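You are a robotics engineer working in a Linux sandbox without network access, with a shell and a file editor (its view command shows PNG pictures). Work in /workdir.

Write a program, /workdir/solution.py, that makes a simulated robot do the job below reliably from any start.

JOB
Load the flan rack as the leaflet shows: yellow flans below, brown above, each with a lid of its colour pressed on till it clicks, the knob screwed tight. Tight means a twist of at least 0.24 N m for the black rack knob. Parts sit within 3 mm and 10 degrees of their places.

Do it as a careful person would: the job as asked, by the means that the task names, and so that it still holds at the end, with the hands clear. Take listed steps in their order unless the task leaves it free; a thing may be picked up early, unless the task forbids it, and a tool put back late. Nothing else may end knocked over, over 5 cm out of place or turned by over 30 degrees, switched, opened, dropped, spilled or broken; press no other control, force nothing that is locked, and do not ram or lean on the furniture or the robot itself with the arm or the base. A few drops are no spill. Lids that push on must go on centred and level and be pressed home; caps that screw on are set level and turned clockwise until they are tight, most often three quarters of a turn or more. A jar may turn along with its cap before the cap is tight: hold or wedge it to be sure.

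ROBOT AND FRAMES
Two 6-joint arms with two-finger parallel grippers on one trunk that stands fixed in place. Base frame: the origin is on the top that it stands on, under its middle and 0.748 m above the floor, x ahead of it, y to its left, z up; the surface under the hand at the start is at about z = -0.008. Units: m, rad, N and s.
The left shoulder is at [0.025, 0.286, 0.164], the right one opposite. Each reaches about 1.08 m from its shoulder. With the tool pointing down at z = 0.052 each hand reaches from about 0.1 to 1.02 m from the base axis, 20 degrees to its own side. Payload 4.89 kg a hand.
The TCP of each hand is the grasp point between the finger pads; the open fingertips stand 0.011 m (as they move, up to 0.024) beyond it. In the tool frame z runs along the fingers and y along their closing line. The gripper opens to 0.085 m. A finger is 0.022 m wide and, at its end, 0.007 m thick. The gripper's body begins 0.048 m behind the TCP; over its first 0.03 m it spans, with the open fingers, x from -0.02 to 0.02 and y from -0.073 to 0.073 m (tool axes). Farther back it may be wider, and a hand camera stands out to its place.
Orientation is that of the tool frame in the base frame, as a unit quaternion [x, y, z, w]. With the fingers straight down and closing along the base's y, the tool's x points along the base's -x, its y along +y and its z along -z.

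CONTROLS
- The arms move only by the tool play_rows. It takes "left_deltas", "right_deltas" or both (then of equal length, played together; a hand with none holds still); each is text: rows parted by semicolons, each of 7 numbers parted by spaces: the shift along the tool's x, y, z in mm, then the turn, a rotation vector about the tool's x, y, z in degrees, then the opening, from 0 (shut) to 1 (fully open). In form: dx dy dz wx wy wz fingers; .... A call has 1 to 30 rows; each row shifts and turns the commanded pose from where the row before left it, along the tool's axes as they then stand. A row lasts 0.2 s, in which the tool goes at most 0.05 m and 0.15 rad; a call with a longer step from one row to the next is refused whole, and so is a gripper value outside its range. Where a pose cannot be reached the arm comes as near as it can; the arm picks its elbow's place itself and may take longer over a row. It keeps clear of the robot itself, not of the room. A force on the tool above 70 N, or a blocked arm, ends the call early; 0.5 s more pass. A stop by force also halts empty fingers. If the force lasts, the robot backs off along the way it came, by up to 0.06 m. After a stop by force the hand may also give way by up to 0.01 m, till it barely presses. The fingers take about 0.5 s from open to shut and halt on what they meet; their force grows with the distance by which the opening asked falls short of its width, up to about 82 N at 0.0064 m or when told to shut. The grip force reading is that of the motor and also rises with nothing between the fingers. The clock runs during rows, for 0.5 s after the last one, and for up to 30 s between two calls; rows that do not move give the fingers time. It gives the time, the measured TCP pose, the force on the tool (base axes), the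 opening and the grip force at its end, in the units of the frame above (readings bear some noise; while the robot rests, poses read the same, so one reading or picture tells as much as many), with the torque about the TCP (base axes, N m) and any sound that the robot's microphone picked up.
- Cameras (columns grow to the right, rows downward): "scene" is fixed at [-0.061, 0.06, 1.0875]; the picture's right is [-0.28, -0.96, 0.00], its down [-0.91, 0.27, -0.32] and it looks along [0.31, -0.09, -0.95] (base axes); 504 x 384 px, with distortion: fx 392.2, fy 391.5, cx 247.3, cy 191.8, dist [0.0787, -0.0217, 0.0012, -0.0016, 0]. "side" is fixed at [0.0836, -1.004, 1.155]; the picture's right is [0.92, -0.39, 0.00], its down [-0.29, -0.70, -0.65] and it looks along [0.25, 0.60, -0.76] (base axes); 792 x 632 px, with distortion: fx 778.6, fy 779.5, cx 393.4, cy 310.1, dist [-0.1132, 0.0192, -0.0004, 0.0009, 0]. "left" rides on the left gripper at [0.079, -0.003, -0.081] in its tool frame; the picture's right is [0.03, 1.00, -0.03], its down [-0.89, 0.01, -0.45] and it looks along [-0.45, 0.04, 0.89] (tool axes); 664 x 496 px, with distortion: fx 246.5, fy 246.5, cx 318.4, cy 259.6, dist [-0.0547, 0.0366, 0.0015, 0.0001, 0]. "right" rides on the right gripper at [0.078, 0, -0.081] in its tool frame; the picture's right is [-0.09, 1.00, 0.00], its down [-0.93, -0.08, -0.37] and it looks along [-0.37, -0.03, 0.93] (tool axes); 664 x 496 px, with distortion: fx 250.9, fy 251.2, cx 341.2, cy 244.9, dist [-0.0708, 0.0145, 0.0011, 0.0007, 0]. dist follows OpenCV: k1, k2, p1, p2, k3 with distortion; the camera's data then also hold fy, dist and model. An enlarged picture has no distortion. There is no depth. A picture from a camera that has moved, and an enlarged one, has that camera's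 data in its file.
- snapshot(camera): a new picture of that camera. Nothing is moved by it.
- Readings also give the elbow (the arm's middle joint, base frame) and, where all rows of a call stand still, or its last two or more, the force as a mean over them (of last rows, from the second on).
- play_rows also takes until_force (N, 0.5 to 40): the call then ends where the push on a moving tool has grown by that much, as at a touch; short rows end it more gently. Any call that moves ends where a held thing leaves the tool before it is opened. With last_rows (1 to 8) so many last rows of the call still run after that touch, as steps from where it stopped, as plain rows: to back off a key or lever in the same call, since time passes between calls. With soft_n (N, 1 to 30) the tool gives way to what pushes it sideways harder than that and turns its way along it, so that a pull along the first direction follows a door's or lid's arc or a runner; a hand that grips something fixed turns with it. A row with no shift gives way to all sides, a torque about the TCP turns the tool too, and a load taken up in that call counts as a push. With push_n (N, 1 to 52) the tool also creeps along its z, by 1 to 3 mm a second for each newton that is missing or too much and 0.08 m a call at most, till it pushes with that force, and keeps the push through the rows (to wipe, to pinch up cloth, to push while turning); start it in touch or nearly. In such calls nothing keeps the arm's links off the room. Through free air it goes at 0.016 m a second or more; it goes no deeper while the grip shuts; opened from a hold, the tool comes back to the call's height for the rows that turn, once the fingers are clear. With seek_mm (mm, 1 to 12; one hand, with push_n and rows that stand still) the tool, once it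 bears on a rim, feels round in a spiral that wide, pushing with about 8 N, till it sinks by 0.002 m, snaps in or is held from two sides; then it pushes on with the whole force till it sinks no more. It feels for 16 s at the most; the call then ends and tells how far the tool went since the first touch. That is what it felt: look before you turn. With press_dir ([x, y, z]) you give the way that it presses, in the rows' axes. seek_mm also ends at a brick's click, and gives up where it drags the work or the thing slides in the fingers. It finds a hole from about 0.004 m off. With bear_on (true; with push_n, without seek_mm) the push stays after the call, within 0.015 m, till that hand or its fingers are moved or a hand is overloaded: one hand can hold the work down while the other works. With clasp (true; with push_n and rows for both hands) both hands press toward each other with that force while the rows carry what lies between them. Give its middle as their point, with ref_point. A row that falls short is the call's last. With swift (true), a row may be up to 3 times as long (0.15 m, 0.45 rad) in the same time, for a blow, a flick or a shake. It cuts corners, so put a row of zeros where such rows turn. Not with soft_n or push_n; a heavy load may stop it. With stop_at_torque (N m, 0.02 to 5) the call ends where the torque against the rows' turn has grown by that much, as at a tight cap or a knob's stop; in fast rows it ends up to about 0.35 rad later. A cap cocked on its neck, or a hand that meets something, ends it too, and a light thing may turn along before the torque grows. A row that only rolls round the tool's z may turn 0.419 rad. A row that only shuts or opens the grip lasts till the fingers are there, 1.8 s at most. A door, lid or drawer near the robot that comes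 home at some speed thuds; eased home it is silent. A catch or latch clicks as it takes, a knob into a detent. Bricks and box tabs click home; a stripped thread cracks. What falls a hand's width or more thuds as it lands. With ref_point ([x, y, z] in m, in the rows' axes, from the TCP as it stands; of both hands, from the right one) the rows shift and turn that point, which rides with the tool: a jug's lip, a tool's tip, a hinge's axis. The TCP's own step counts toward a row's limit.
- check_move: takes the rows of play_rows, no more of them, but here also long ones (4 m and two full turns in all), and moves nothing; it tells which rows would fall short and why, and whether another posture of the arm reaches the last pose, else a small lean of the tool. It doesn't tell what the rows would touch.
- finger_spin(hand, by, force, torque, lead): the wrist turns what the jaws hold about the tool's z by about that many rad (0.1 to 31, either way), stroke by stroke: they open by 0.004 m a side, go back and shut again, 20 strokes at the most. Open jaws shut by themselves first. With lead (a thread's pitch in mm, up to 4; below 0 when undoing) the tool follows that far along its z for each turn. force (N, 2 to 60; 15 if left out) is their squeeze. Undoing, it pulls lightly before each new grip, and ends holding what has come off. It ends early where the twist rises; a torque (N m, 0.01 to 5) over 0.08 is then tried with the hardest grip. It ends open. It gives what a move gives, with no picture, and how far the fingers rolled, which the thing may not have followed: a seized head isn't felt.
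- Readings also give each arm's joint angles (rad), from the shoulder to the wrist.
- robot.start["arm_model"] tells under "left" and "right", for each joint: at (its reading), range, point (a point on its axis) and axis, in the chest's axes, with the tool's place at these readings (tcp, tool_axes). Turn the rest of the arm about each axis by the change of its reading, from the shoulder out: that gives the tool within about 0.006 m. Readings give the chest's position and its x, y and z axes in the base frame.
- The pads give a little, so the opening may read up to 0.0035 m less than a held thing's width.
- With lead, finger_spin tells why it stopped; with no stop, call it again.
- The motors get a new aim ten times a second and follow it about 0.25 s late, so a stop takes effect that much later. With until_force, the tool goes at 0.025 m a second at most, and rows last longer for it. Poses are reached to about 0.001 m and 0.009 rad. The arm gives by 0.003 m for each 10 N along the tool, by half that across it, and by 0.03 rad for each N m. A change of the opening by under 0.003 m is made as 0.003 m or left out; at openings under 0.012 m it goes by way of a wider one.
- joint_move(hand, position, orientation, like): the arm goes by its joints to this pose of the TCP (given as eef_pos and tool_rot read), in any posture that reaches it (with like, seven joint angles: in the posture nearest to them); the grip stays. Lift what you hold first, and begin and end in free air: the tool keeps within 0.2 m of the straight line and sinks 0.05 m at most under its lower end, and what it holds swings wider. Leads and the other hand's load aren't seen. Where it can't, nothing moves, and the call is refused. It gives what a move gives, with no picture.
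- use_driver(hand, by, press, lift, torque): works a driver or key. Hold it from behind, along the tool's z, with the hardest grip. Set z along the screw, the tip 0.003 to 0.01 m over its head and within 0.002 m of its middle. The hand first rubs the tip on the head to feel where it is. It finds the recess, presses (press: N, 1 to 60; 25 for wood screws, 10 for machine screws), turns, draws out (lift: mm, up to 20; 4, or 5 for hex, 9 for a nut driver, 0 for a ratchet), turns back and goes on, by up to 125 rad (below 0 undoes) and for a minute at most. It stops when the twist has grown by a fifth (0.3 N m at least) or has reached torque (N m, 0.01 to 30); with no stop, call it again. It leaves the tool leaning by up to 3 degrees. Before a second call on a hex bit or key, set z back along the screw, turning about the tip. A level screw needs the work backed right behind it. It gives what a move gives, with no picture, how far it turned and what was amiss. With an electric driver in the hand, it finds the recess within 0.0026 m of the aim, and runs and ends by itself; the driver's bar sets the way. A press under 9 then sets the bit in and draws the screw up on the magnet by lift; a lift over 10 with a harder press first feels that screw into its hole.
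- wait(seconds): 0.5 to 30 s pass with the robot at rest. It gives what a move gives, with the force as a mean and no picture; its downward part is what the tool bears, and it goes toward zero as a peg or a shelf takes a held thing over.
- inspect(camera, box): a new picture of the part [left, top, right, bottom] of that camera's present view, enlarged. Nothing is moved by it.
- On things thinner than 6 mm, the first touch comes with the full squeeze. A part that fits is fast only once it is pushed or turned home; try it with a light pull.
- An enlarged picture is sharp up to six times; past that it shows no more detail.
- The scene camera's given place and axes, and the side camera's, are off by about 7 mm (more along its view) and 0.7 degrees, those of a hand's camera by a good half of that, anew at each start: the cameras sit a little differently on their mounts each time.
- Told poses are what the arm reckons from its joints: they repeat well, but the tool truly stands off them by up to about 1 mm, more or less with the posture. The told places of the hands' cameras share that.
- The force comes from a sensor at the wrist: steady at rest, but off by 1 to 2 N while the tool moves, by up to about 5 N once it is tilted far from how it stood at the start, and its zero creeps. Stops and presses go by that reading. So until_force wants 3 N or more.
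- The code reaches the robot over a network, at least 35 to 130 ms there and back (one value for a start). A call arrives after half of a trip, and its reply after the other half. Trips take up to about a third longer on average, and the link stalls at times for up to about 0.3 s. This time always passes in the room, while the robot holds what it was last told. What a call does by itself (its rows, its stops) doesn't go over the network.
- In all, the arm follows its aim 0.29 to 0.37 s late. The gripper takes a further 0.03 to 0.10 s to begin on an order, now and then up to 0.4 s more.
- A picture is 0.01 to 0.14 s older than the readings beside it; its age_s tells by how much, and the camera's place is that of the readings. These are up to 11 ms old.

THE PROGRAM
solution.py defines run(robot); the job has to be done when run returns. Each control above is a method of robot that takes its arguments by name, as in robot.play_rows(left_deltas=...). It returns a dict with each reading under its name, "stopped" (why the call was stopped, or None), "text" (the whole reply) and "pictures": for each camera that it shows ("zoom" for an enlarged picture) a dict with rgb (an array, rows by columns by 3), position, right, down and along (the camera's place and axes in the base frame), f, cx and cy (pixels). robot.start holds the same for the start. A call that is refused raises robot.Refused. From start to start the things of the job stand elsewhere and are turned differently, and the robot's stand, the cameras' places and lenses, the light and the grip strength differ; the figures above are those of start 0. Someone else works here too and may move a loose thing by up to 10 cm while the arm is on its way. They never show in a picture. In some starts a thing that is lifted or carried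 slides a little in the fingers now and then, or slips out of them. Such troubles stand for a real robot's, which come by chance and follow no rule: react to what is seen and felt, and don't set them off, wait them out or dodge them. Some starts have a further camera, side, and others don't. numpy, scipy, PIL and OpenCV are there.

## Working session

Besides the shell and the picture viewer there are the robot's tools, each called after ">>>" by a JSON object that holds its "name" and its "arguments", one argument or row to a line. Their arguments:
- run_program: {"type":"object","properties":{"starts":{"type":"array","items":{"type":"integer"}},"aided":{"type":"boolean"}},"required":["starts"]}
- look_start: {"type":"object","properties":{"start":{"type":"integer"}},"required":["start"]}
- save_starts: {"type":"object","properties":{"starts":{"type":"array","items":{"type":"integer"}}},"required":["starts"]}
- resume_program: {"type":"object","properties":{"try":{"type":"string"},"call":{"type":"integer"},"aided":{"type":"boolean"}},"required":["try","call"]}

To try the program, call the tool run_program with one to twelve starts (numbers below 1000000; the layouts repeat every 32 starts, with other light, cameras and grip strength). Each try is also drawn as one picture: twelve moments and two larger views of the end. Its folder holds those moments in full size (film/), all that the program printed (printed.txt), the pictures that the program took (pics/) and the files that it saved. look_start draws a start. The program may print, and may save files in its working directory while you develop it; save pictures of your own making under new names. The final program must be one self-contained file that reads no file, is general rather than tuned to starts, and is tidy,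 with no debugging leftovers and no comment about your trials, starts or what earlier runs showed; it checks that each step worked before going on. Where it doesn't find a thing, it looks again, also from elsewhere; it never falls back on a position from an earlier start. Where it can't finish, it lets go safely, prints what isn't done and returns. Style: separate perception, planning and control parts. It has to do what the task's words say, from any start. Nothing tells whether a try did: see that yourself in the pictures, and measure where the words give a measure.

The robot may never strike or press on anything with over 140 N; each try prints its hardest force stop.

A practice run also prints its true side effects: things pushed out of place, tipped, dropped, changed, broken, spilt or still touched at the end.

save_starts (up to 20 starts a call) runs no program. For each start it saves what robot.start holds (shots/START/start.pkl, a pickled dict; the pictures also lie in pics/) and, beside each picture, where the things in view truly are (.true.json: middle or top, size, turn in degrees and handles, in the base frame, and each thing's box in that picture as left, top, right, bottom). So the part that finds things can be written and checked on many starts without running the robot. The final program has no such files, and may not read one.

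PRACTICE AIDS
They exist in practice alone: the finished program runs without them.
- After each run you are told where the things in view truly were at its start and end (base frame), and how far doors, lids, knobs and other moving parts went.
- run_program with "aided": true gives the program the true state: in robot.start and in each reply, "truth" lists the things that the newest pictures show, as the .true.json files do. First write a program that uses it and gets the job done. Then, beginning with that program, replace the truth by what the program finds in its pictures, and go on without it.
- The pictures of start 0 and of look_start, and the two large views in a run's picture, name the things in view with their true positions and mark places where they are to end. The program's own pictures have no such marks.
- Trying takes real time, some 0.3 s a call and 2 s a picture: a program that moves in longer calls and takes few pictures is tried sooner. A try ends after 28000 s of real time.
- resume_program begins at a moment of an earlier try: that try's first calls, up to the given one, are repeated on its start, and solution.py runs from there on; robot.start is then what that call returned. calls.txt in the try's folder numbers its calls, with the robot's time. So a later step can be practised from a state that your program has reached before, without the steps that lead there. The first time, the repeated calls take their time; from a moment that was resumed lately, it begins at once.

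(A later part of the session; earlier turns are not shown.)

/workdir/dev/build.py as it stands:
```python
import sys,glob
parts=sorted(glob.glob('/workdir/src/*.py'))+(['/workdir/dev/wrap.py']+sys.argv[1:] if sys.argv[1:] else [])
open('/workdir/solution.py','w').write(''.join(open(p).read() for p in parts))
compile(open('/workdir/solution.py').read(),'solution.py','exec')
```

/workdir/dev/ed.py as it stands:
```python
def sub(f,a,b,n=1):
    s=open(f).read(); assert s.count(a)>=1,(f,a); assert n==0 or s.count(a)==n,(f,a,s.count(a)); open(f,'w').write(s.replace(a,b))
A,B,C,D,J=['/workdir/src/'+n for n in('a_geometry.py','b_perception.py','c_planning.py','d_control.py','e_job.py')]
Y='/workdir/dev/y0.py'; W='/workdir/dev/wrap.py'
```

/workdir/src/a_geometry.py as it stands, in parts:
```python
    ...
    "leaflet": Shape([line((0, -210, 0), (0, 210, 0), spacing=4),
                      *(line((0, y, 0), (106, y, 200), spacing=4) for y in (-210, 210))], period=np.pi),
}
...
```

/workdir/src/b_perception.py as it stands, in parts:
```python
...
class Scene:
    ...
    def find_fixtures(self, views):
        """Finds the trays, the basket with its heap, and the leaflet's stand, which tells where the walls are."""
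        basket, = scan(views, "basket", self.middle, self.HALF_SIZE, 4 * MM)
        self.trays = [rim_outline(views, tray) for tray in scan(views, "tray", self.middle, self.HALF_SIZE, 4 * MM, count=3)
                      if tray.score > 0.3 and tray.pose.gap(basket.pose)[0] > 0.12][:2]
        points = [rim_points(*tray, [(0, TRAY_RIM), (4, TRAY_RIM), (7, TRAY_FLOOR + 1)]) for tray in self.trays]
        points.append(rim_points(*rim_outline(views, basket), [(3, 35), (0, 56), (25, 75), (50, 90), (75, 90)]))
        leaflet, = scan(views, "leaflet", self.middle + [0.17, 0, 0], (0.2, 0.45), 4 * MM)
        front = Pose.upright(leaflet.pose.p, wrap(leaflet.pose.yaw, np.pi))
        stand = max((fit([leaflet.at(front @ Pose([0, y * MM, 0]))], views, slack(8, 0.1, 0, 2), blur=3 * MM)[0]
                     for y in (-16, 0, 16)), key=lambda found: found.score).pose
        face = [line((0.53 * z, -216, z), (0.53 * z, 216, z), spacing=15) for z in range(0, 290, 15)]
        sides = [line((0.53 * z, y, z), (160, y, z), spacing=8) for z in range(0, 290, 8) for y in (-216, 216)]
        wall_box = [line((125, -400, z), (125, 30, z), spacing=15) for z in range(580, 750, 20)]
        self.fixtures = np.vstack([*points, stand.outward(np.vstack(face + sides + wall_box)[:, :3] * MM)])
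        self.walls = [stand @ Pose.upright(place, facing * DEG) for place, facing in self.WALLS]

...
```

View /workdir/dev/m.png

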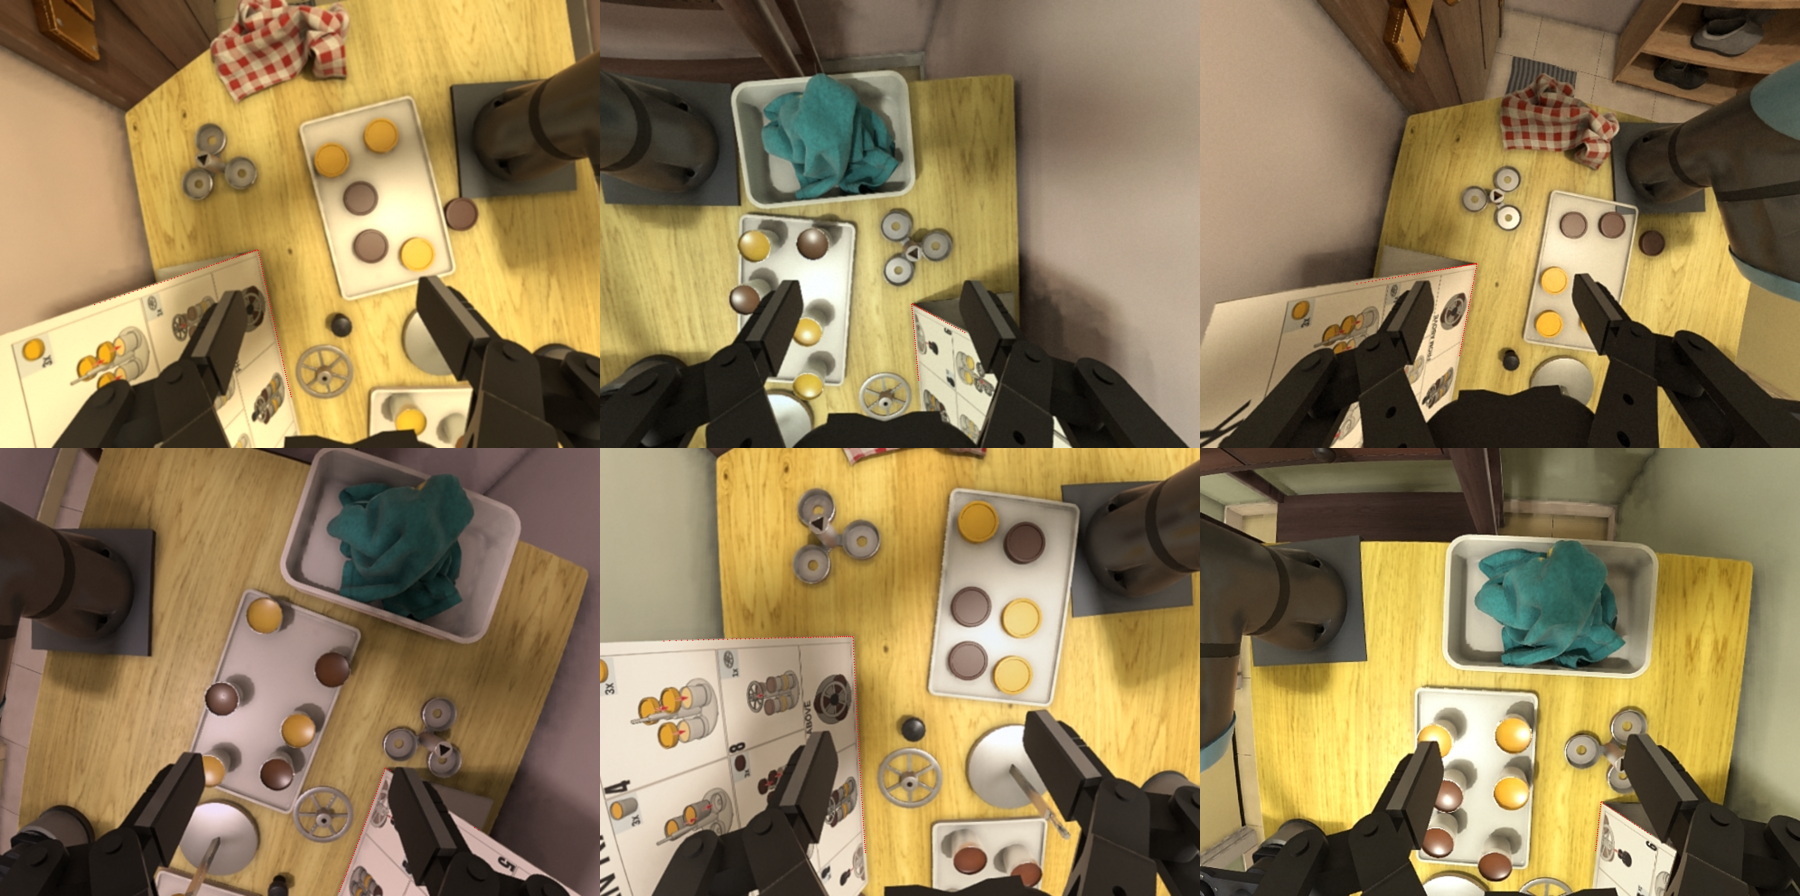

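```bash
cd /workdir/dev; python - <<'E'
from ed import *
sub(A,"(106, y, 200)","(114, y, 200)"); sub(B,"0.53 * z","0.57 * z",0); sub(B,"range(0, 290,","range(0, 275,",0)
E
python t11.py '[0,6,15,19,24]' > o0.txt & python t11.py '[3,11,17,21,29]' > o1.txt; wait; cat o0.txt o1.txt | grep -v "8/308"; cd ..; python dev/build.py dev/y0.py
```

```text
start 0 16 2 0
start 6 16 2 0
   yellow lid   r (132.5 -294.6 2.3 y-0.0 l0.0) tilt 40 low 2.5 op 67 cl 0.1 cost 12.5 place cl 7.1 16/137 44/136 True 2.4s
   brown lid    l (179.3 -98.6 2.3 y0.0 l0.0) tilt 15 low 5.0 op 67 cl 0.3 cost 9.2 place cl 7.6 16/280 22/280 15/205 True 6.3s
start 15 16 2 0
   yellow lid   r (202.8 -351.3 0.4 y0.4 l5.2) tilt 36 low 7.1 op 60 cl 0.0 cost 20.4 place cl 7.7 22/183 20/141 True 1.9s
start 19 16 2 0
start 24 16 2 0
start 3 16 2 0
start 11 16 2 0
start 17 16 2 0
start 21 16 2 0
start 29 16 2 0
   yellow lid   r (291.7 -469.1 0.1 y0.3 l7.5) tilt 26 low 4.7 op 63 cl 2.7 cost 12.2 place cl 6.7 32/186 42/163 True 3.3s
```

>>> {"name": "run_program", "arguments": {
  "starts": [1,2,3,4,5,7,8,9,10,11,12,13]
}}

```text
start 1: the program ran to its end; ended at 860 s after 397 calls; force stops 0; side effects: none; picture: runs/021_start1/film.png
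truly, at the start (base frame, m): rack foot middle [0.313, -0.019, 0.065], turned -79.0 degrees; three-cup tier middle [0.491, 0.304, 0.018], turned -79.0 degrees; three-cup tier middle [0.576, -0.296, 0.018], turned -82.0 degrees; egg flan middle [0.349, 0.234, 0.017], turned -72.0 degrees; egg flan middle [0.255, 0.217, 0.017], turned -163.0 degrees; egg flan middle [0.294, 0.134, 0.017], turned 118.0 degrees; coffee flan middle [0.234, 0.296, 0.017], turned -33.0 degrees; coffee flan middle [0.325, 0.328, 0.017], turned 47.0 degrees; coffee flan middle [0.382, 0.155, 0.017], turned 105.0 degrees; spoked lid guard middle [0.468, 0.059, -0.001], turned -67.0 degrees; yellow flan lid middle [0.414, -0.25, 0.002], turned -158.0 degrees; yellow flan lid middle [0.43, -0.33, 0.002], turned 99.0 degrees; yellow flan lid middle [0.341, -0.352, 0.002], turned -47.0 degrees; brown flan lid middle [0.287, -0.204, 0.002], turned -78.0 degrees; brown flan lid middle [0.312, -0.279, 0.002], turned 46.0 degrees; brown flan lid middle [0.364, -0.185, 0.002], turned 55.0 degrees
truly, at the end (base frame, m): rack foot middle [0.312, -0.019, 0.065], turned -79.0 degrees; three-cup tier middle [0.324, -0.017, 0.03], turned -79.0 degrees; three-cup tier middle [0.324, -0.016, 0.084], turned -79.0 degrees; egg flan middle [0.284, 0.016, 0.027], turned 1.0 degrees; egg flan middle [0.298, -0.06, 0.027], turned -173.0 degrees; egg flan middle [0.357, -0.01, 0.027], turned -73.0 degrees; coffee flan middle [0.357, -0.01, 0.081], turned -32.0 degrees; coffee flan middle [0.298, -0.061, 0.081], turned 3.0 degrees; coffee flan middle [0.283, 0.015, 0.081], turned 95.0 degrees; spoked lid guard middle [0.312, -0.019, 0.12], turned -79.0 degrees; yellow flan lid middle [0.284, 0.016, 0.046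], turned -32.0 degrees; yellow flan lid middle [0.298, -0.06, 0.046], turned -34.0 degrees; yellow flan lid middle [0.357, -0.01, 0.046], turned -47.0 degrees; brown flan lid middle [0.298, -0.061, 0.1], turned -7.0 degrees; brown flan lid middle [0.283, 0.015, 0.1], turned 47.0 degrees; brown flan lid middle [0.357, -0.01, 0.1], turned 55.0 degrees
#397 The rack is loaded and the knob is tight.

start 2: the program ran to its end; ended at 887 s after 414 calls; force stops 0; side effects: none; picture: runs/021_start2/film.png
truly, at the start (base frame, m): rack foot middle [0.268, -0.108, 0.073], turned -3.0 degrees; three-cup tier middle [0.58, 0.148, 0.025], turned -167.0 degrees; three-cup tier middle [0.467, -0.438, 0.025], turned -112.0 degrees; egg flan middle [0.368, 0.042, 0.024], turned -70.0 degrees; egg flan middle [0.305, 0.106, 0.024], turned -132.0 degrees; egg flan middle [0.27, 0.049, 0.024], turned 115.0 degrees; coffee flan middle [0.395, 0.213, 0.024], turned 125.0 degrees; coffee flan middle [0.28, 0.23, 0.024], turned -39.0 degrees; coffee flan middle [0.378, 0.136, 0.024], turned 10.0 degrees; spoked lid guard middle [0.455, -0.071, 0.006], turned -100.0 degrees; yellow flan lid middle [0.305, -0.449, 0.009], turned 134.0 degrees; yellow flan lid middle [0.223, -0.364, 0.009], turned -101.0 degrees; yellow flan lid middle [0.31, -0.29, 0.009], turned -58.0 degrees; brown flan lid middle [0.205, -0.471, 0.009], turned 4.0 degrees; brown flan lid middle [0.297, -0.379, 0.009], turned 114.0 degrees; brown flan lid middle [0.212, -0.264, 0.009], turned 51.0 degrees
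truly, at the end (base frame, m): rack foot middle [0.267, -0.108, 0.073], turned -3.0 degrees; three-cup tier middle [0.277, -0.114, 0.092], turned -123.0 degrees; three-cup tier middle [0.276, -0.114, 0.037], turned -126.0 degrees; egg flan middle [0.304, -0.134, 0.034], turned -81.0 degrees; egg flan middle [0.226, -0.126, 0.034], turned 96.0 degrees; egg flan middle [0.273, -0.062, 0.034], turned 164.0 degrees; coffee flan middle [0.226, -0.128, 0.09], turned 130.0 degrees; coffee flan middle [0.27, -0.062, 0.09], turned -34.0 degrees; coffee flan middle [0.305, -0.133, 0.09], turned -47.0 degrees; spoked lid guard middle [0.267, -0.107, 0.129], turned -123.0 degrees; yellow flan lid middle [0.226, -0.126, 0.053], turned -16.0 degrees; yellow flan lid middle [0.304, -0.134, 0.054], turned -103.0 degrees; yellow flan lid middle [0.273, -0.062, 0.053], turned 22.0 degrees; brown flan lid middle [0.27, -0.062, 0.109], turned 14.0 degrees; brown flan lid middle [0.305, -0.133, 0.109], turned 114.0 degrees; brown flan lid middle [0.226, -0.128, 0.109], turned 54.0 degrees
#414 The rack is loaded and the knob is tight.

start 3: the program ran to its end; ended at 2012 s after 960 calls; force stops 0; side effects: none; picture: runs/021_start3/film.png
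truly, at the start (base frame, m): rack foot middle [0.285, -0.063, 0.073], turned -78.0 degrees; three-cup tier middle [0.558, 0.229, 0.026], turned -65.0 degrees; three-cup tier middle [0.53, -0.454, 0.026], turned 112.0 degrees; egg flan middle [0.241, 0.058, 0.025], turned -101.0 degrees; egg flan middle [0.252, 0.151, 0.025], turned -14.0 degrees; egg flan middle [0.351, 0.241, 0.025], turned -80.0 degrees; coffee flan middle [0.255, 0.228, 0.025], turned 162.0 degrees; coffee flan middle [0.32, 0.153, 0.025], turned 176.0 degrees; coffee flan middle [0.353, 0.064, 0.025], turned -48.0 degrees; spoked lid guard middle [0.448, -0.016, 0.008], turned -102.0 degrees; yellow flan lid middle [0.328, -0.435, 0.011], turned 75.0 degrees; yellow flan lid middle [0.287, -0.342, 0.011], turned -152.0 degrees; yellow flan lid middle [0.319, -0.238, 0.011], turned 109.0 degrees; brown flan lid middle [0.393, -0.368, 0.011], turned 99.0 degrees; brown flan lid middle [0.194, -0.414, 0.005], turned -107.0 degrees; brown flan lid middle [0.219, -0.291, 0.011], turned -170.0 degrees
truly, at the end (base frame, m): rack foot middle [0.209, -0.052, 0.073], turned -84.0 degrees; three-cup tier middle [0.22, -0.051, 0.037], turned -84.0 degrees; three-cup tier middle [0.205, -0.062, 0.091], turned 156.0 degrees; egg flan middle [0.252, -0.047, 0.035], turned -108.0 degrees; egg flan middle [0.191, -0.091, 0.035], turned -109.0 degrees; egg flan middle [0.183, -0.016, 0.035], turned 167.0 degrees; coffee flan middle [0.253, -0.047, 0.087], turned -153.0 degrees; coffee flan middle [0.32, 0.153, 0.025], turned 176.0 degrees; coffee flan middle [0.533, -0.441, 0.02], turned -56.0 degrees; spoked lid guard middle [0.448, -0.016, 0.008], turned -102.0 degrees; yellow flan lid middle [0.191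, -0.091, 0.054], turned -100.0 degrees; yellow flan lid middle [0.252, -0.047, 0.054], turned -157.0 degrees; yellow flan lid middle [0.183, -0.016, 0.054], turned -146.0 degrees; brown flan lid middle [0.393, -0.362, 0.011], turned 99.0 degrees; brown flan lid middle [0.194, -0.414, 0.005], turned -107.0 degrees; brown flan lid middle [0.219, -0.291, 0.011], turned -170.0 degrees
#241 Setback: the brown flan does not sit in its seat
#292 Setback: the jaws did not close on the brown flan alone
#337 Setback: the jaws did not close on the brown flan alone
#391 Setback: the brown flan is not where it was
#449 Setback: the brown flan is not where it was
#507 Setback: the brown flan is not where it was
#565 Setback: the brown flan is not where it was
#623 Setback: the brown flan is not where it was
#673 Setback: the rack is not where it was
#726 Setback: the jaws did not close on the brown flan alone
#780 Setback: the brown flan is not where it was
#838 Setback: the brown flan is not where it was
#896 Setback: the brown flan is not where it was
#954 Setback: the brown flan is not where it was
#960 Not done: brown flan not on the rack; brown lid not on the rack; guard not on the rack; knob not on the rack

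start 4: the program ran to its end; ended at 1918 s after 864 calls; force stops 0; side effects: none; picture: runs/021_start4/film.png
truly, at the start (base frame, m): rack foot middle [0.3, 0.075, 0.073], turned -101.0 degrees; three-cup tier middle [0.581, 0.32, 0.026], turned -33.0 degrees; three-cup tier middle [0.46, -0.326, 0.026], turned -68.0 degrees; egg flan middle [0.364, 0.186, 0.025], turned 28.0 degrees; egg flan middle [0.324, 0.281, 0.025], turned -117.0 degrees; egg flan middle [0.422, 0.27, 0.025], turned -151.0 degrees; coffee flan middle [0.317, 0.397, 0.025], turned -99.0 degrees; coffee flan middle [0.275, 0.243, 0.025], turned 81.0 degrees; coffee flan middle [0.41, 0.372, 0.025], turned 140.0 degrees; spoked lid guard middle [0.437, 0.046, 0.007], turned 73.0 degrees; yellow flan lid middle [0.303, -0.123, 0.01], turned -27.0 degrees; yellow flan lid middle [0.311, -0.193, 0.01], turned 116.0 degrees; yellow flan lid middle [0.278, -0.289, 0.01], turned 21.0 degrees; brown flan lid middle [0.17, -0.279, 0.01], turned -170.0 degrees; brown flan lid middle [0.22, -0.158, 0.01], turned -54.0 degrees; brown flan lid middle [0.213, -0.088, 0.01], turned 0.0 degrees
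truly, at the end (base frame, m): rack foot middle [0.3, 0.075, 0.073], turned -101.0 degrees; three-cup tier middle [0.581, 0.32, 0.026], turned -33.0 degrees; three-cup tier middle [0.311, 0.073, 0.037], turned -102.0 degrees; egg flan middle [0.43, -0.265, 0.019], turned -55.0 degrees; egg flan middle [0.287, 0.118, 0.035], turned -108.0 degrees; egg flan middle [0.344, 0.066, 0.035], turned -127.0 degrees; coffee flan middle [0.317, 0.397, 0.025], turned -99.0 degrees; coffee flan middle [0.275, 0.243, 0.025], turned 81.0 degrees; coffee flan middle [0.41, 0.372, 0.025], turned 140.0 degrees; spoked lid guard middle [0.437, 0.046, 0.007], turned 73.0 degrees; yellow flan lid middle [0.303, -0.123, 0.01], turned -27.0 degrees; yellow flan lid middle [0.311, -0.193, 0.01], turned 116.0 degrees; yellow flan lid middle [0.278, -0.289, 0.01], turned 21.0 degrees; brown flan lid middle [0.17, -0.279, 0.01], turned -170.0 degrees; brown flan lid middle [0.22, -0.158, 0.01], turned -54.0 degrees; brown flan lid middle [0.213, -0.088, 0.01], turned 0.0 degrees
#89 Setback: the yellow flan does not sit in its seat
#160 Setback: the yellow flan is not where it was
#220 Setback: the yellow flan is not where it was
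#278 Setback: the yellow flan is not where it was
#336 Setback: the yellow flan is not where it was
#394 Setback: the yellow flan is not where it was
#452 Setback: the yellow flan is not where it was
#510 Setback: the yellow flan is not where it was
#568 Setback: the yellow flan is not where it was
#626 Setback: the yellow flan is not where it was
#684 Setback: the yellow flan is not where it was
#742 Setback: the yellow flan is not where it was
#800 Setback: the yellow flan is not where it was
#858 Setback: the yellow flan is not where it was
#864 Not done: yellow flan not on the rack; yellow lid not on the rack; tier not on the rack; brown flan not on the rack; brown lid not on the rack; guard not on the rack; knob not on the rack

start 5: the program ran to its end; ended at 1502 s after 774 calls; force stops 0; side effects: none; picture: runs/021_start5/film.png
truly, at the start (base frame, m): rack foot middle [0.233, -0.017, 0.074], turned -172.0 degrees; three-cup tier middle [0.487, 0.332, 0.027], turned 31.0 degrees; three-cup tier middle [0.588, -0.326, 0.027], turned -107.0 degrees; egg flan middle [0.32, 0.292, 0.026], turned -100.0 degrees; egg flan middle [0.329, 0.19, 0.026], turned -85.0 degrees; egg flan middle [0.315, 0.108, 0.026], turned -5.0 degrees; coffee flan middle [0.218, 0.314, 0.026], turned 152.0 degrees; coffee flan middle [0.251, 0.235, 0.026], turned 10.0 degrees; coffee flan middle [0.2, 0.156, 0.026], turned -168.0 degrees; spoked lid guard middle [0.429, 0.095, 0.008], turned -82.0 degrees; yellow flan lid middle [0.207, -0.247, 0.005], turned -52.0 degrees; yellow flan lid middle [0.301, -0.275, 0.011], turned 175.0 degrees; yellow flan lid middle [0.375, -0.256, 0.011], turned 171.0 degrees; brown flan lid middle [0.34, -0.364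, 0.011], turned -93.0 degrees; brown flan lid middle [0.289, -0.17, 0.011], turned -93.0 degrees; brown flan lid middle [0.355, -0.147, 0.011], turned -7.0 degrees
truly, at the end (base frame, m): rack foot middle [0.233, -0.017, 0.074], turned -172.0 degrees; three-cup tier middle [0.242, -0.011, 0.038], turned -51.0 degrees; three-cup tier middle [0.242, -0.01, 0.092], turned -52.0 degrees; egg flan middle [0.24, -0.063, 0.036], turned 178.0 degrees; egg flan middle [0.192, -0.002, 0.036], turned -164.0 degrees; egg flan middle [0.268, 0.01, 0.036], turned 16.0 degrees; coffee flan middle [0.192, 0.0, 0.09], turned 153.0 degrees; coffee flan middle [0.239, -0.061, 0.09], turned -10.0 degrees; coffee flan middle [0.268, 0.01, 0.09], turned -109.0 degrees; spoked lid guard middle [0.429, 0.095, 0.008], turned -82.0 degrees; yellow flan lid middle [0.268, 0.01, 0.055], turned -50.0 degrees; yellow flan lid middle [0.192, -0.002, 0.055], turned 46.0 degrees; yellow flan lid middle [0.24, -0.063, 0.055], turned 84.0 degrees; brown flan lid middle [0.267, 0.01, 0.11], turned -93.0 degrees; brown flan lid middle [0.192, 0.0, 0.109], turned -92.0 degrees; brown flan lid middle [0.239, -0.061, 0.109], turned -6.0 degrees
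#307 Setback: the brown lid does not sit in its seat
#363 Setback: no brown lid is in sight and in reach
#400 Setback: the brown lid is not where it was
#432 Setback: no brown lid is in sight and in reach
#466 Setback: no brown lid is in sight and in reach
#500 Setback: no brown lid is in sight and in reach
#534 Setback: no brown lid is in sight and in reach
#568 Setback: no brown lid is in sight and in reach
#602 Setback: no brown lid is in sight and in reach
#636 Setback: no brown lid is in sight and in reach
#670 Setback: no brown lid is in sight and in reach
#704 Setback: no brown lid is in sight and in reach
#738 Setback: no brown lid is in sight and in reach
#772 Setback: no brown lid is in sight and in reach
#774 Not done: brown lid not on the rack; guard not on the rack; knob not on the rack

start 7: the program ran to its end; ended at 1382 s after 729 calls; force stops 0; side effects: none; picture: runs/021_start7/film.png
truly, at the start (base frame, m): rack foot middle [0.303, -0.022, 0.068], turned -71.0 degrees; three-cup tier middle [0.525, 0.348, 0.02], turned -54.0 degrees; three-cup tier middle [0.626, -0.274, 0.02], turned 142.0 degrees; egg flan middle [0.322, 0.348, 0.02], turned 87.0 degrees; egg flan middle [0.221, 0.3, 0.02], turned 55.0 degrees; egg flan middle [0.221, 0.117, 0.02], turned -27.0 degrees; coffee flan middle [0.218, 0.201, 0.02], turned 73.0 degrees; coffee flan middle [0.291, 0.247, 0.02], turned 20.0 degrees; coffee flan middle [0.333, 0.161, 0.02], turned 84.0 degrees; spoked lid guard middle [0.457, 0.037, 0.002], turned -76.0 degrees; yellow flan lid middle [0.428, -0.172, 0.005], turned -133.0 degrees; yellow flan lid middle [0.439, -0.384, 0.005], turned 147.0 degrees; yellow flan lid middle [0.397, -0.251, 0.005],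 turned 175.0 degrees; brown flan lid middle [0.339, -0.394, 0.005], turned 134.0 degrees; brown flan lid middle [0.236, -0.247, -0.001], turned 20.0 degrees; brown flan lid middle [0.333, -0.204, 0.005], turned -141.0 degrees
truly, at the end (base frame, m): rack foot middle [0.306, -0.019, 0.068], turned -70.0 degrees; three-cup tier middle [0.316, -0.014, 0.032], turned -70.0 degrees; three-cup tier middle [0.305, -0.03, 0.087], turned 169.0 degrees; egg flan middle [0.272, 0.011, 0.03], turned -112.0 degrees; egg flan middle [0.348, -0.002, 0.03], turned 64.0 degrees; egg flan middle [0.298, -0.062, 0.03], turned -109.0 degrees; coffee flan middle [0.349, -0.004, 0.083], turned 73.0 degrees; coffee flan middle [0.291, 0.247, 0.02], turned 20.0 degrees; coffee flan middle [0.333, 0.161, 0.02], turned 84.0 degrees; spoked lid guard middle [0.457, 0.037, 0.002], turned -76.0 degrees; yellow flan lid middle [0.298, -0.062, 0.049], turned -103.0 degrees; yellow flan lid middle [0.272, 0.011, 0.049], turned -163.0 degrees; yellow flan lid middle [0.348, -0.002, 0.049], turned 164.0 degrees; brown flan lid middle [0.339, -0.39, 0.005], turned 134.0 degrees; brown flan lid middle [0.236, -0.247, -0.001], turned 20.0 degrees; brown flan lid middle [0.334, -0.203, 0.005], turned -141.0 degrees
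#232 Setback: the brown flan does not sit in its seat
#271 Setback: the brown flan is not where it was
#308 Setback: the brown flan is not where it was
#345 Setback: the brown flan is not where it was
#382 Setback: the brown flan is not where it was
#419 Setback: the brown flan is not where it was
#456 Setback: the brown flan is not where it was
#493 Setback: the brown flan is not where it was
#530 Setback: the brown flan is not where it was
#567 Setback: the brown flan is not where it was
#604 Setback: the brown flan is not where it was
#641 Setback: the brown flan is not where it was
#690 Setback: the jaws did not close on the brown flan alone
#727 Setback: the brown flan is not where it was
#729 Not done: brown flan not on the rack; brown lid not on the rack; guard not on the rack; knob not on the rack

start 8: the program ran to its end; ended at 1739 s after 751 calls; force stops 0; side effects: none; picture: runs/021_start8/film.png
truly, at the start (base frame, m): rack foot middle [0.289, -0.058, 0.072], turned -92.0 degrees; three-cup tier middle [0.477, 0.343, 0.026], turned -166.0 degrees; three-cup tier middle [0.582, -0.321, 0.026], turned 141.0 degrees; egg flan middle [0.203, 0.195, 0.025], turned 167.0 degrees; egg flan middle [0.322, 0.119, 0.025], turned 170.0 degrees; egg flan middle [0.198, 0.276, 0.025], turned 0.0 degrees; coffee flan middle [0.273, 0.311, 0.025], turned 16.0 degrees; coffee flan middle [0.308, 0.227, 0.025], turned 136.0 degrees; coffee flan middle [0.211, 0.107, 0.025], turned -145.0 degrees; spoked lid guard middle [0.432, 0.054, 0.008], turned -87.0 degrees; yellow flan lid middle [0.267, -0.406, 0.005], turned -49.0 degrees; yellow flan lid middle [0.407, -0.27, 0.011], turned 85.0 degrees; yellow flan lid middle [0.329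, -0.281, 0.011], turned 144.0 degrees; brown flan lid middle [0.444, -0.349, 0.011], turned -169.0 degrees; brown flan lid middle [0.27, -0.249, 0.011], turned -68.0 degrees; brown flan lid middle [0.369, -0.192, 0.011], turned 70.0 degrees
truly, at the end (base frame, m): rack foot middle [0.292, -0.065, 0.072], turned -93.0 degrees; three-cup tier middle [0.477, 0.343, 0.026], turned -166.0 degrees; three-cup tier middle [0.287, -0.075, 0.037], turned 151.0 degrees; egg flan middle [0.271, -0.103, 0.035], turned 89.0 degrees; egg flan middle [0.27, -0.028, 0.035], turned -77.0 degrees; egg flan middle [0.335, -0.064, 0.035], turned 5.0 degrees; coffee flan middle [0.273, 0.311, 0.025], turned 16.0 degrees; coffee flan middle [0.308, 0.227, 0.025], turned 136.0 degrees; coffee flan middle [0.211, 0.107, 0.025], turned -145.0 degrees; spoked lid guard middle [0.432, 0.054, 0.008], turned -87.0 degrees; yellow flan lid middle [0.335, -0.064, 0.053], turned -44.0 degrees; yellow flan lid middle [0.271, -0.103, 0.054], turned -62.0 degrees; yellow flan lid middle [0.27, -0.028, 0.054], turned -124.0 degrees; brown flan lid middle [0.444, -0.349, 0.011], turned -169.0 degrees; brown flan lid middle [0.27, -0.249, 0.011], turned -68.0 degrees; brown flan lid middle [0.369, -0.192, 0.011], turned 70.0 degrees
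#208 Setback: the yellow lid does not go into its seat
#281 Setback: the yellow lid does not go into its seat
#354 Setback: the yellow lid does not go into its seat
#411 Setback: the yellow lid does not sit in its seat
#443 Setback: no yellow lid is in sight and in reach
#477 Setback: no yellow lid is in sight and in reach
#511 Setback: no yellow lid is in sight and in reach
#545 Setback: no yellow lid is in sight and in reach
#579 Setback: no yellow lid is in sight and in reach
#613 Setback: no yellow lid is in sight and in reach
#647 Setback: no yellow lid is in sight and in reach
#681 Setback: no yellow lid is in sight and in reach
#715 Setback: no yellow lid is in sight and in reach
#749 Setback: no yellow lid is in sight and in reach
#751 Not done: yellow lid not on the rack; tier not on the rack; brown flan not on the rack; brown lid not on the rack; guard not on the rack; knob not on the rack

start 9: the program ran to its end; ended at 1269 s after 587 calls; force stops 0; side effects: none; picture: runs/021_start9/film.png
truly, at the start (base frame, m): rack foot middle [0.303, 0.05, 0.075], turned -88.0 degrees; three-cup tier middle [0.639, 0.32, 0.027], turned -80.0 degrees; three-cup tier middle [0.552, -0.337, 0.027], turned -79.0 degrees; egg flan middle [0.449, 0.369, 0.026], turned 37.0 degrees; egg flan middle [0.344, 0.439, 0.026], turned -111.0 degrees; egg flan middle [0.398, 0.218, 0.026], turned -84.0 degrees; coffee flan middle [0.322, 0.323, 0.026], turned 72.0 degrees; coffee flan middle [0.421, 0.3, 0.026], turned -113.0 degrees; coffee flan middle [0.322, 0.248, 0.026], turned -166.0 degrees; spoked lid guard middle [0.485, 0.099, 0.008], turned -87.0 degrees; yellow flan lid middle [0.166, -0.289, 0.005], turned 94.0 degrees; yellow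 flan lid middle [0.337, -0.159, 0.011], turned -132.0 degrees; yellow flan lid middle [0.365, -0.253, 0.011], turned 57.0 degrees; brown flan lid middle [0.224, -0.126, 0.011], turned 173.0 degrees; brown flan lid middle [0.242, -0.212, 0.011], turned -13.0 degrees; brown flan lid middle [0.301, -0.09, 0.011], turned -165.0 degrees
truly, at the end (base frame, m): rack foot middle [0.302, 0.051, 0.075], turned -88.0 degrees; three-cup tier middle [0.639, 0.32, 0.027], turned -80.0 degrees; three-cup tier middle [0.313, 0.052, 0.039], turned -87.0 degrees; egg flan middle [0.347, 0.054, 0.036], turned 37.0 degrees; egg flan middle [0.344, 0.439, 0.026], turned -111.0 degrees; egg flan middle [0.398, 0.218, 0.026], turned -84.0 degrees; coffee flan middle [0.322, 0.323, 0.026], turned 72.0 degrees; coffee flan middle [0.421, 0.3, 0.026], turned -113.0 degrees; coffee flan middle [0.322, 0.248, 0.026], turned -166.0 degrees; spoked lid guard middle [0.485, 0.099, 0.008], turned -87.0 degrees; yellow flan lid middle [0.166, -0.289, 0.005], turned 94.0 degrees; yellow flan lid middle [0.337, -0.159, 0.011], turned -132.0 degrees; yellow flan lid middle [0.365, -0.253, 0.011], turned 57.0 degrees; brown flan lid middle [0.224, -0.126, 0.011], turned 173.0 degrees; brown flan lid middle [0.242, -0.212, 0.011], turned -13.0 degrees; brown flan lid middle [0.301, -0.09, 0.011], turned -165.0 degrees
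#91 Setback: the fingers have no room round the yellow flan
#129 Setback: the fingers have no room round the yellow flan
#167 Setback: the fingers have no room round the yellow flan
#205 Setback: the fingers have no room round the yellow flan
#243 Setback: the fingers have no room round the yellow flan
#281 Setback: the fingers have no room round the yellow flan
#319 Setback: the fingers have no room round the yellow flan
#357 Setback: the fingers have no room round the yellow flan
#395 Setback: the fingers have no room round the yellow flan
#433 Setback: the fingers have no room round the yellow flan
#471 Setback: the fingers have no room round the yellow flan
#509 Setback: the fingers have no room round the yellow flan
#547 Setback: the fingers have no room round the yellow flan
#585 Setback: the fingers have no room round the yellow flan
#587 Not done: yellow flan not on the rack; yellow lid not on the rack; tier not on the rack; brown flan not on the rack; brown lid not on the rack; guard not on the rack; knob not on the rack

start 10: the program ran to its end; ended at 1747 s after 759 calls; force stops 0; side effects: none; picture: runs/021_start10/film.png
truly, at the start (base frame, m): rack foot middle [0.285, 0.033, 0.071], turned -94.0 degrees; three-cup tier middle [0.531, 0.269, 0.025], turned -86.0 degrees; three-cup tier middle [0.485, -0.31, 0.025], turned -139.0 degrees; egg flan middle [0.287, 0.281, 0.025], turned 134.0 degrees; egg flan middle [0.241, 0.186, 0.025], turned -97.0 degrees; egg flan middle [0.304, 0.337, 0.025], turned -91.0 degrees; coffee flan middle [0.364, 0.175, 0.025], turned -95.0 degrees; coffee flan middle [0.377, 0.235, 0.025], turned 1.0 degrees; coffee flan middle [0.375, 0.312, 0.025], turned 133.0 degrees; spoked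 lid guard middle [0.443, 0.049, 0.007], turned -97.0 degrees; yellow flan lid middle [0.178, -0.295, 0.01], turned -63.0 degrees; yellow flan lid middle [0.207, -0.211, 0.01], turned 144.0 degrees; yellow flan lid middle [0.201, -0.128, 0.01], turned -117.0 degrees; brown flan lid middle [0.276, -0.263, 0.01], turned -89.0 degrees; brown flan lid middle [0.242, -0.346, 0.01], turned -101.0 degrees; brown flan lid middle [0.307, -0.131, 0.014], turned -112.0 degrees
truly, at the end (base frame, m): rack foot middle [0.285, 0.033, 0.071], turned -94.0 degrees; three-cup tier middle [0.296, 0.032, 0.036], turned -95.0 degrees; three-cup tier middle [0.485, -0.31, 0.025], turned -139.0 degrees; egg flan middle [0.329, 0.029, 0.034], turned -105.0 degrees; egg flan middle [0.261, -0.002, 0.034], turned -109.0 degrees; egg flan middle [0.268, 0.072, 0.034], turned 37.0 degrees; coffee flan middle [0.364, 0.175, 0.025], turned -95.0 degrees; coffee flan middle [0.377, 0.235, 0.025], turned 1.0 degrees; coffee flan middle [0.375, 0.312, 0.025], turned 133.0 degrees; spoked lid guard middle [0.443, 0.049, 0.007], turned -97.0 degrees; yellow flan lid middle [0.329, 0.029, 0.053], turned -61.0 degrees; yellow flan lid middle [0.268, 0.072, 0.052], turned -97.0 degrees; yellow flan lid middle [0.261, -0.002, 0.052], turned 163.0 degrees; brown flan lid middle [0.276, -0.263, 0.01], turned -89.0 degrees; brown flan lid middle [0.242, -0.346, 0.01], turned -101.0 degrees; brown flan lid middle [0.307, -0.131, 0.014], turned -112.0 degrees
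#157 Setback: the yellow lid does not sit in its seat
#225 Setback: the yellow lid does not go into its seat
#298 Setback: the yellow lid does not go into its seat
#370 Setback: the yellow lid does not go into its seat
#453 Setback: no yellow lid is in sight and in reach
#485 Setback: no yellow lid is in sight and in reach
#519 Setback: no yellow lid is in sight and in reach
#553 Setback: no yellow lid is in sight and in reach
#587 Setback: no yellow lid is in sight and in reach
#621 Setback: no yellow lid is in sight and in reach
#655 Setback: no yellow lid is in sight and in reach
#689 Setback: no yellow lid is in sight and in reach
#723 Setback: no yellow lid is in sight and in reach
#757 Setback: no yellow lid is in sight and in reach
#759 Not done: yellow lid not on the rack; tier not on the rack; brown flan not on the rack; brown lid not on the rack; guard not on the rack; knob not on the rack

start 11: the program ran to its end; ended at 1745 s after 861 calls; force stops 0; side effects: none; picture: runs/021_start11/film.png
truly, at the start (base frame, m): rack foot middle [0.279, 0.031, 0.064], turned -89.0 degrees; three-cup tier middle [0.604, 0.234, 0.017], turned -17.0 degrees; three-cup tier middle [0.395, -0.354, 0.017], turned 29.0 degrees; egg flan middle [0.275, 0.166, 0.017], turned -96.0 degrees; egg flan middle [0.399, 0.235, 0.017], turned 143.0 degrees; egg flan middle [0.343, 0.389, 0.017], turned 64.0 degrees; coffee flan middle [0.373, 0.169, 0.017], turned 16.0 degrees; coffee flan middle [0.291, 0.271, 0.017], turned 146.0 degrees; coffee flan middle [0.44, 0.322, 0.017], turned 41.0 degrees; spoked lid guard middle [0.45, 0.085, -0.001], turned -117.0 degrees; yellow flan lid middle [0.306, -0.111, 0.002], turned 98.0 degrees; yellow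 flan lid middle [0.294, -0.199, 0.002], turned -62.0 degrees; yellow flan lid middle [0.215, -0.11, 0.002], turned 179.0 degrees; brown flan lid middle [0.252, -0.306, 0.002], turned -58.0 degrees; brown flan lid middle [0.08, -0.262, -0.004], turned 149.0 degrees; brown flan lid middle [0.172, -0.303, 0.002], turned 121.0 degrees
truly, at the end (base frame, m): rack foot middle [0.279, 0.032, 0.064], turned -89.0 degrees; three-cup tier middle [0.274, 0.042, 0.082], turned 31.0 degrees; three-cup tier middle [0.275, 0.041, 0.029], turned 31.0 degrees; egg flan middle [0.324, 0.032, 0.026], turned -67.0 degrees; egg flan middle [0.258, 0.069, 0.026], turned -7.0 degrees; egg flan middle [0.259, -0.007, 0.026], turned -77.0 degrees; coffee flan middle [0.323, 0.033, 0.079], turned 119.0 degrees; coffee flan middle [0.257, 0.07, 0.079], turned 153.0 degrees; coffee flan middle [0.258, -0.006, 0.079], turned 10.0 degrees; spoked lid guard middle [0.45, 0.085, -0.001], turned -117.0 degrees; yellow flan lid middle [0.259, -0.007, 0.045], turned -32.0 degrees; yellow flan lid middle [0.258, 0.069, 0.045], turned 48.0 degrees; yellow flan lid middle [0.324, 0.032, 0.045], turned 169.0 degrees; brown flan lid middle [0.258, -0.006, 0.098], turned -128.0 degrees; brown flan lid middle [0.258, 0.07, 0.099], turned 150.0 degrees; brown flan lid middle [0.323, 0.033, 0.099], turned 116.0 degrees
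#290 Setback: the brown lid does not sit in its seat
#344 Setback: the brown lid does not sit in its seat
#413 Setback: the brown lid does not go into its seat
#478 Setback: the brown lid slipped out of the fingers
#524 Setback: the brown flan is not where it was
#585 Setback: no brown lid is in sight and in reach
#617 Setback: no brown lid is in sight and in reach
#651 Setback: no brown lid is in sight and in reach
#691 Setback: the brown lid is not where it was
#723 Setback: no brown lid is in sight and in reach
#757 Setback: no brown lid is in sight and in reach
#791 Setback: no brown lid is in sight and in reach
#825 Setback: no brown lid is in sight and in reach
#859 Setback: no brown lid is in sight and in reach
#861 Not done: brown lid not on the rack; guard not on the rack; knob not on the rack

start 12: the program ran to its end; ended at 857 s after 405 calls; force stops 0; side effects: none; picture: runs/021_start12/film.png
truly, at the start (base frame, m): rack foot middle [0.283, 0.006, 0.07], turned -97.0 degrees; three-cup tier middle [0.598, 0.3, 0.024], turned 161.0 degrees; three-cup tier middle [0.529, -0.397, 0.024], turned -165.0 degrees; egg flan middle [0.421, 0.344, 0.023], turned 69.0 degrees; egg flan middle [0.298, 0.256, 0.023], turned -98.0 degrees; egg flan middle [0.371, 0.163, 0.023], turned -98.0 degrees; coffee flan middle [0.32, 0.356, 0.023], turned 175.0 degrees; coffee flan middle [0.396, 0.236, 0.023], turned 0.0 degrees; coffee flan middle [0.287, 0.174, 0.023], turned -98.0 degrees; spoked lid guard middle [0.44, 0.023, 0.006], turned 178.0 degrees; yellow flan lid middle [0.209, -0.338, 0.013], turned -47.0 degrees; yellow flan lid middle [0.314, -0.232, 0.009], turned -98.0 degrees; yellow flan lid middle [0.242, -0.138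, 0.009], turned -98.0 degrees; brown flan lid middle [0.303, -0.314, 0.009], turned -98.0 degrees; brown flan lid middle [0.223, -0.203, 0.009], turned -136.0 degrees; brown flan lid middle [0.325, -0.149, 0.009], turned -98.0 degrees
truly, at the end (base frame, m): rack foot middle [0.283, 0.006, 0.07], turned -98.0 degrees; three-cup tier middle [0.277, -0.003, 0.035], turned 145.0 degrees; three-cup tier middle [0.277, -0.002, 0.088], turned 142.0 degrees; egg flan middle [0.265, 0.046, 0.033], turned -172.0 degrees; egg flan middle [0.327, 0.003, 0.033], turned -2.0 degrees; egg flan middle [0.259, -0.029, 0.033], turned -107.0 degrees; coffee flan middle [0.257, -0.027, 0.085], turned -168.0 degrees; coffee flan middle [0.268, 0.047, 0.085], turned -62.0 degrees; coffee flan middle [0.326, 0.0, 0.085], turned -102.0 degrees; spoked lid guard middle [0.284, 0.006, 0.122], turned -157.0 degrees; yellow flan lid middle [0.327, 0.003, 0.051], turned -51.0 degrees; yellow flan lid middle [0.265, 0.046, 0.051], turned -8.0 degrees; yellow flan lid middle [0.259, -0.029, 0.051], turned -99.0 degrees; brown flan lid middle [0.326, 0.0, 0.104], turned -100.0 degrees; brown flan lid middle [0.257, -0.027, 0.104], turned -117.0 degrees; brown flan lid middle [0.268, 0.047, 0.104], turned -39.0 degrees
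#405 The rack is loaded and the knob is tight.

start 13: the program ran to its end; ended at 1687 s after 844 calls; force stops 0; side effects: none; picture: runs/021_start13/film.png
truly, at the start (base frame, m): rack foot middle [0.272, 0.046, 0.071], turned -92.0 degrees; three-cup tier middle [0.582, 0.332, 0.023], turned -97.0 degrees; three-cup tier middle [0.47, -0.295, 0.023], turned 1.0 degrees; egg flan middle [0.28, 0.293, 0.023], turned -9.0 degrees; egg flan middle [0.351, 0.302, 0.023], turned 128.0 degrees; egg flan middle [0.27, 0.231, 0.023], turned 22.0 degrees; coffee flan middle [0.277, 0.398, 0.023], turned 58.0 degrees; coffee flan middle [0.4, 0.395, 0.023], turned 85.0 degrees; coffee flan middle [0.339, 0.229, 0.023], turned 6.0 degrees; spoked lid guard middle [0.457, 0.098, 0.005], turned -104.0 degrees; yellow flan lid middle [0.224, -0.261, 0.008], turned 118.0 degrees; yellow flan lid middle [0.312, -0.204, 0.008], turned -57.0 degrees; yellow flan lid middle [0.3, -0.276, 0.008], turned 71.0 degrees; brown flan lid middle [0.243, -0.131, 0.008], turned -178.0 degrees; brown flan lid middle [0.122, -0.235, 0.002], turned 174.0 degrees; brown flan lid middle [0.323, -0.103, 0.008], turned -176.0 degrees
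truly, at the end (base frame, m): rack foot middle [0.272, 0.046, 0.071], turned -91.0 degrees; three-cup tier middle [0.284, 0.046, 0.035], turned -90.0 degrees; three-cup tier middle [0.266, 0.056, 0.09], turned 29.0 degrees; egg flan middle [0.318, 0.046, 0.032], turned 141.0 degrees; egg flan middle [0.25, 0.085, 0.032], turned -161.0 degrees; egg flan middle [0.25, 0.007, 0.032], turned 52.0 degrees; coffee flan middle [0.317, 0.045, 0.087], turned 69.0 degrees; coffee flan middle [0.567, 0.469, 0.023], turned 27.0 degrees; coffee flan middle [0.248, 0.007, 0.087], turned -15.0 degrees; spoked lid guard middle [0.457, 0.098, 0.005], turned -104.0 degrees; yellow flan lid middle [0.318, 0.046, 0.052], turned 118.0 degrees; yellow flan lid middle [0.25, 0.085, 0.052], turned 13.0 degrees; yellow flan lid middle [0.25, 0.007, 0.052], turned -138.0 degrees; brown flan lid middle [0.243, -0.131, 0.008], turned -178.0 degrees; brown flan lid middle [0.122, -0.235, 0.002], turned 174.0 degrees; brown flan lid middle [0.323, -0.103, 0.008], turned -176.0 degrees
#138 Setback: the fingers have no room round the yellow lid
#180 Setback: the fingers have no room round the yellow lid
#230 Setback: the fingers have no room round the yellow lid
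#272 Setback: the fingers have no room round the yellow lid
#322 Setback: the fingers have no room round the yellow lid
#364 Setback: the fingers have no room round the yellow lid
#406 Setback: the fingers have no room round the yellow lid
#448 Setback: the fingers have no room round the yellow lid
#498 Setback: the fingers have no room round the yellow lid
#540 Setback: the fingers have no room round the yellow lid
#590 Setback: the fingers have no room round the yellow lid
#727 Setback: the brown flan does not sit in its seat
#798 Setback: the brown flan is not where it was
#842 Setback: the brown flan is not where it was
#844 Not done: brown flan not on the rack; brown lid not on the rack; guard not on the rack; knob not on the rack
```

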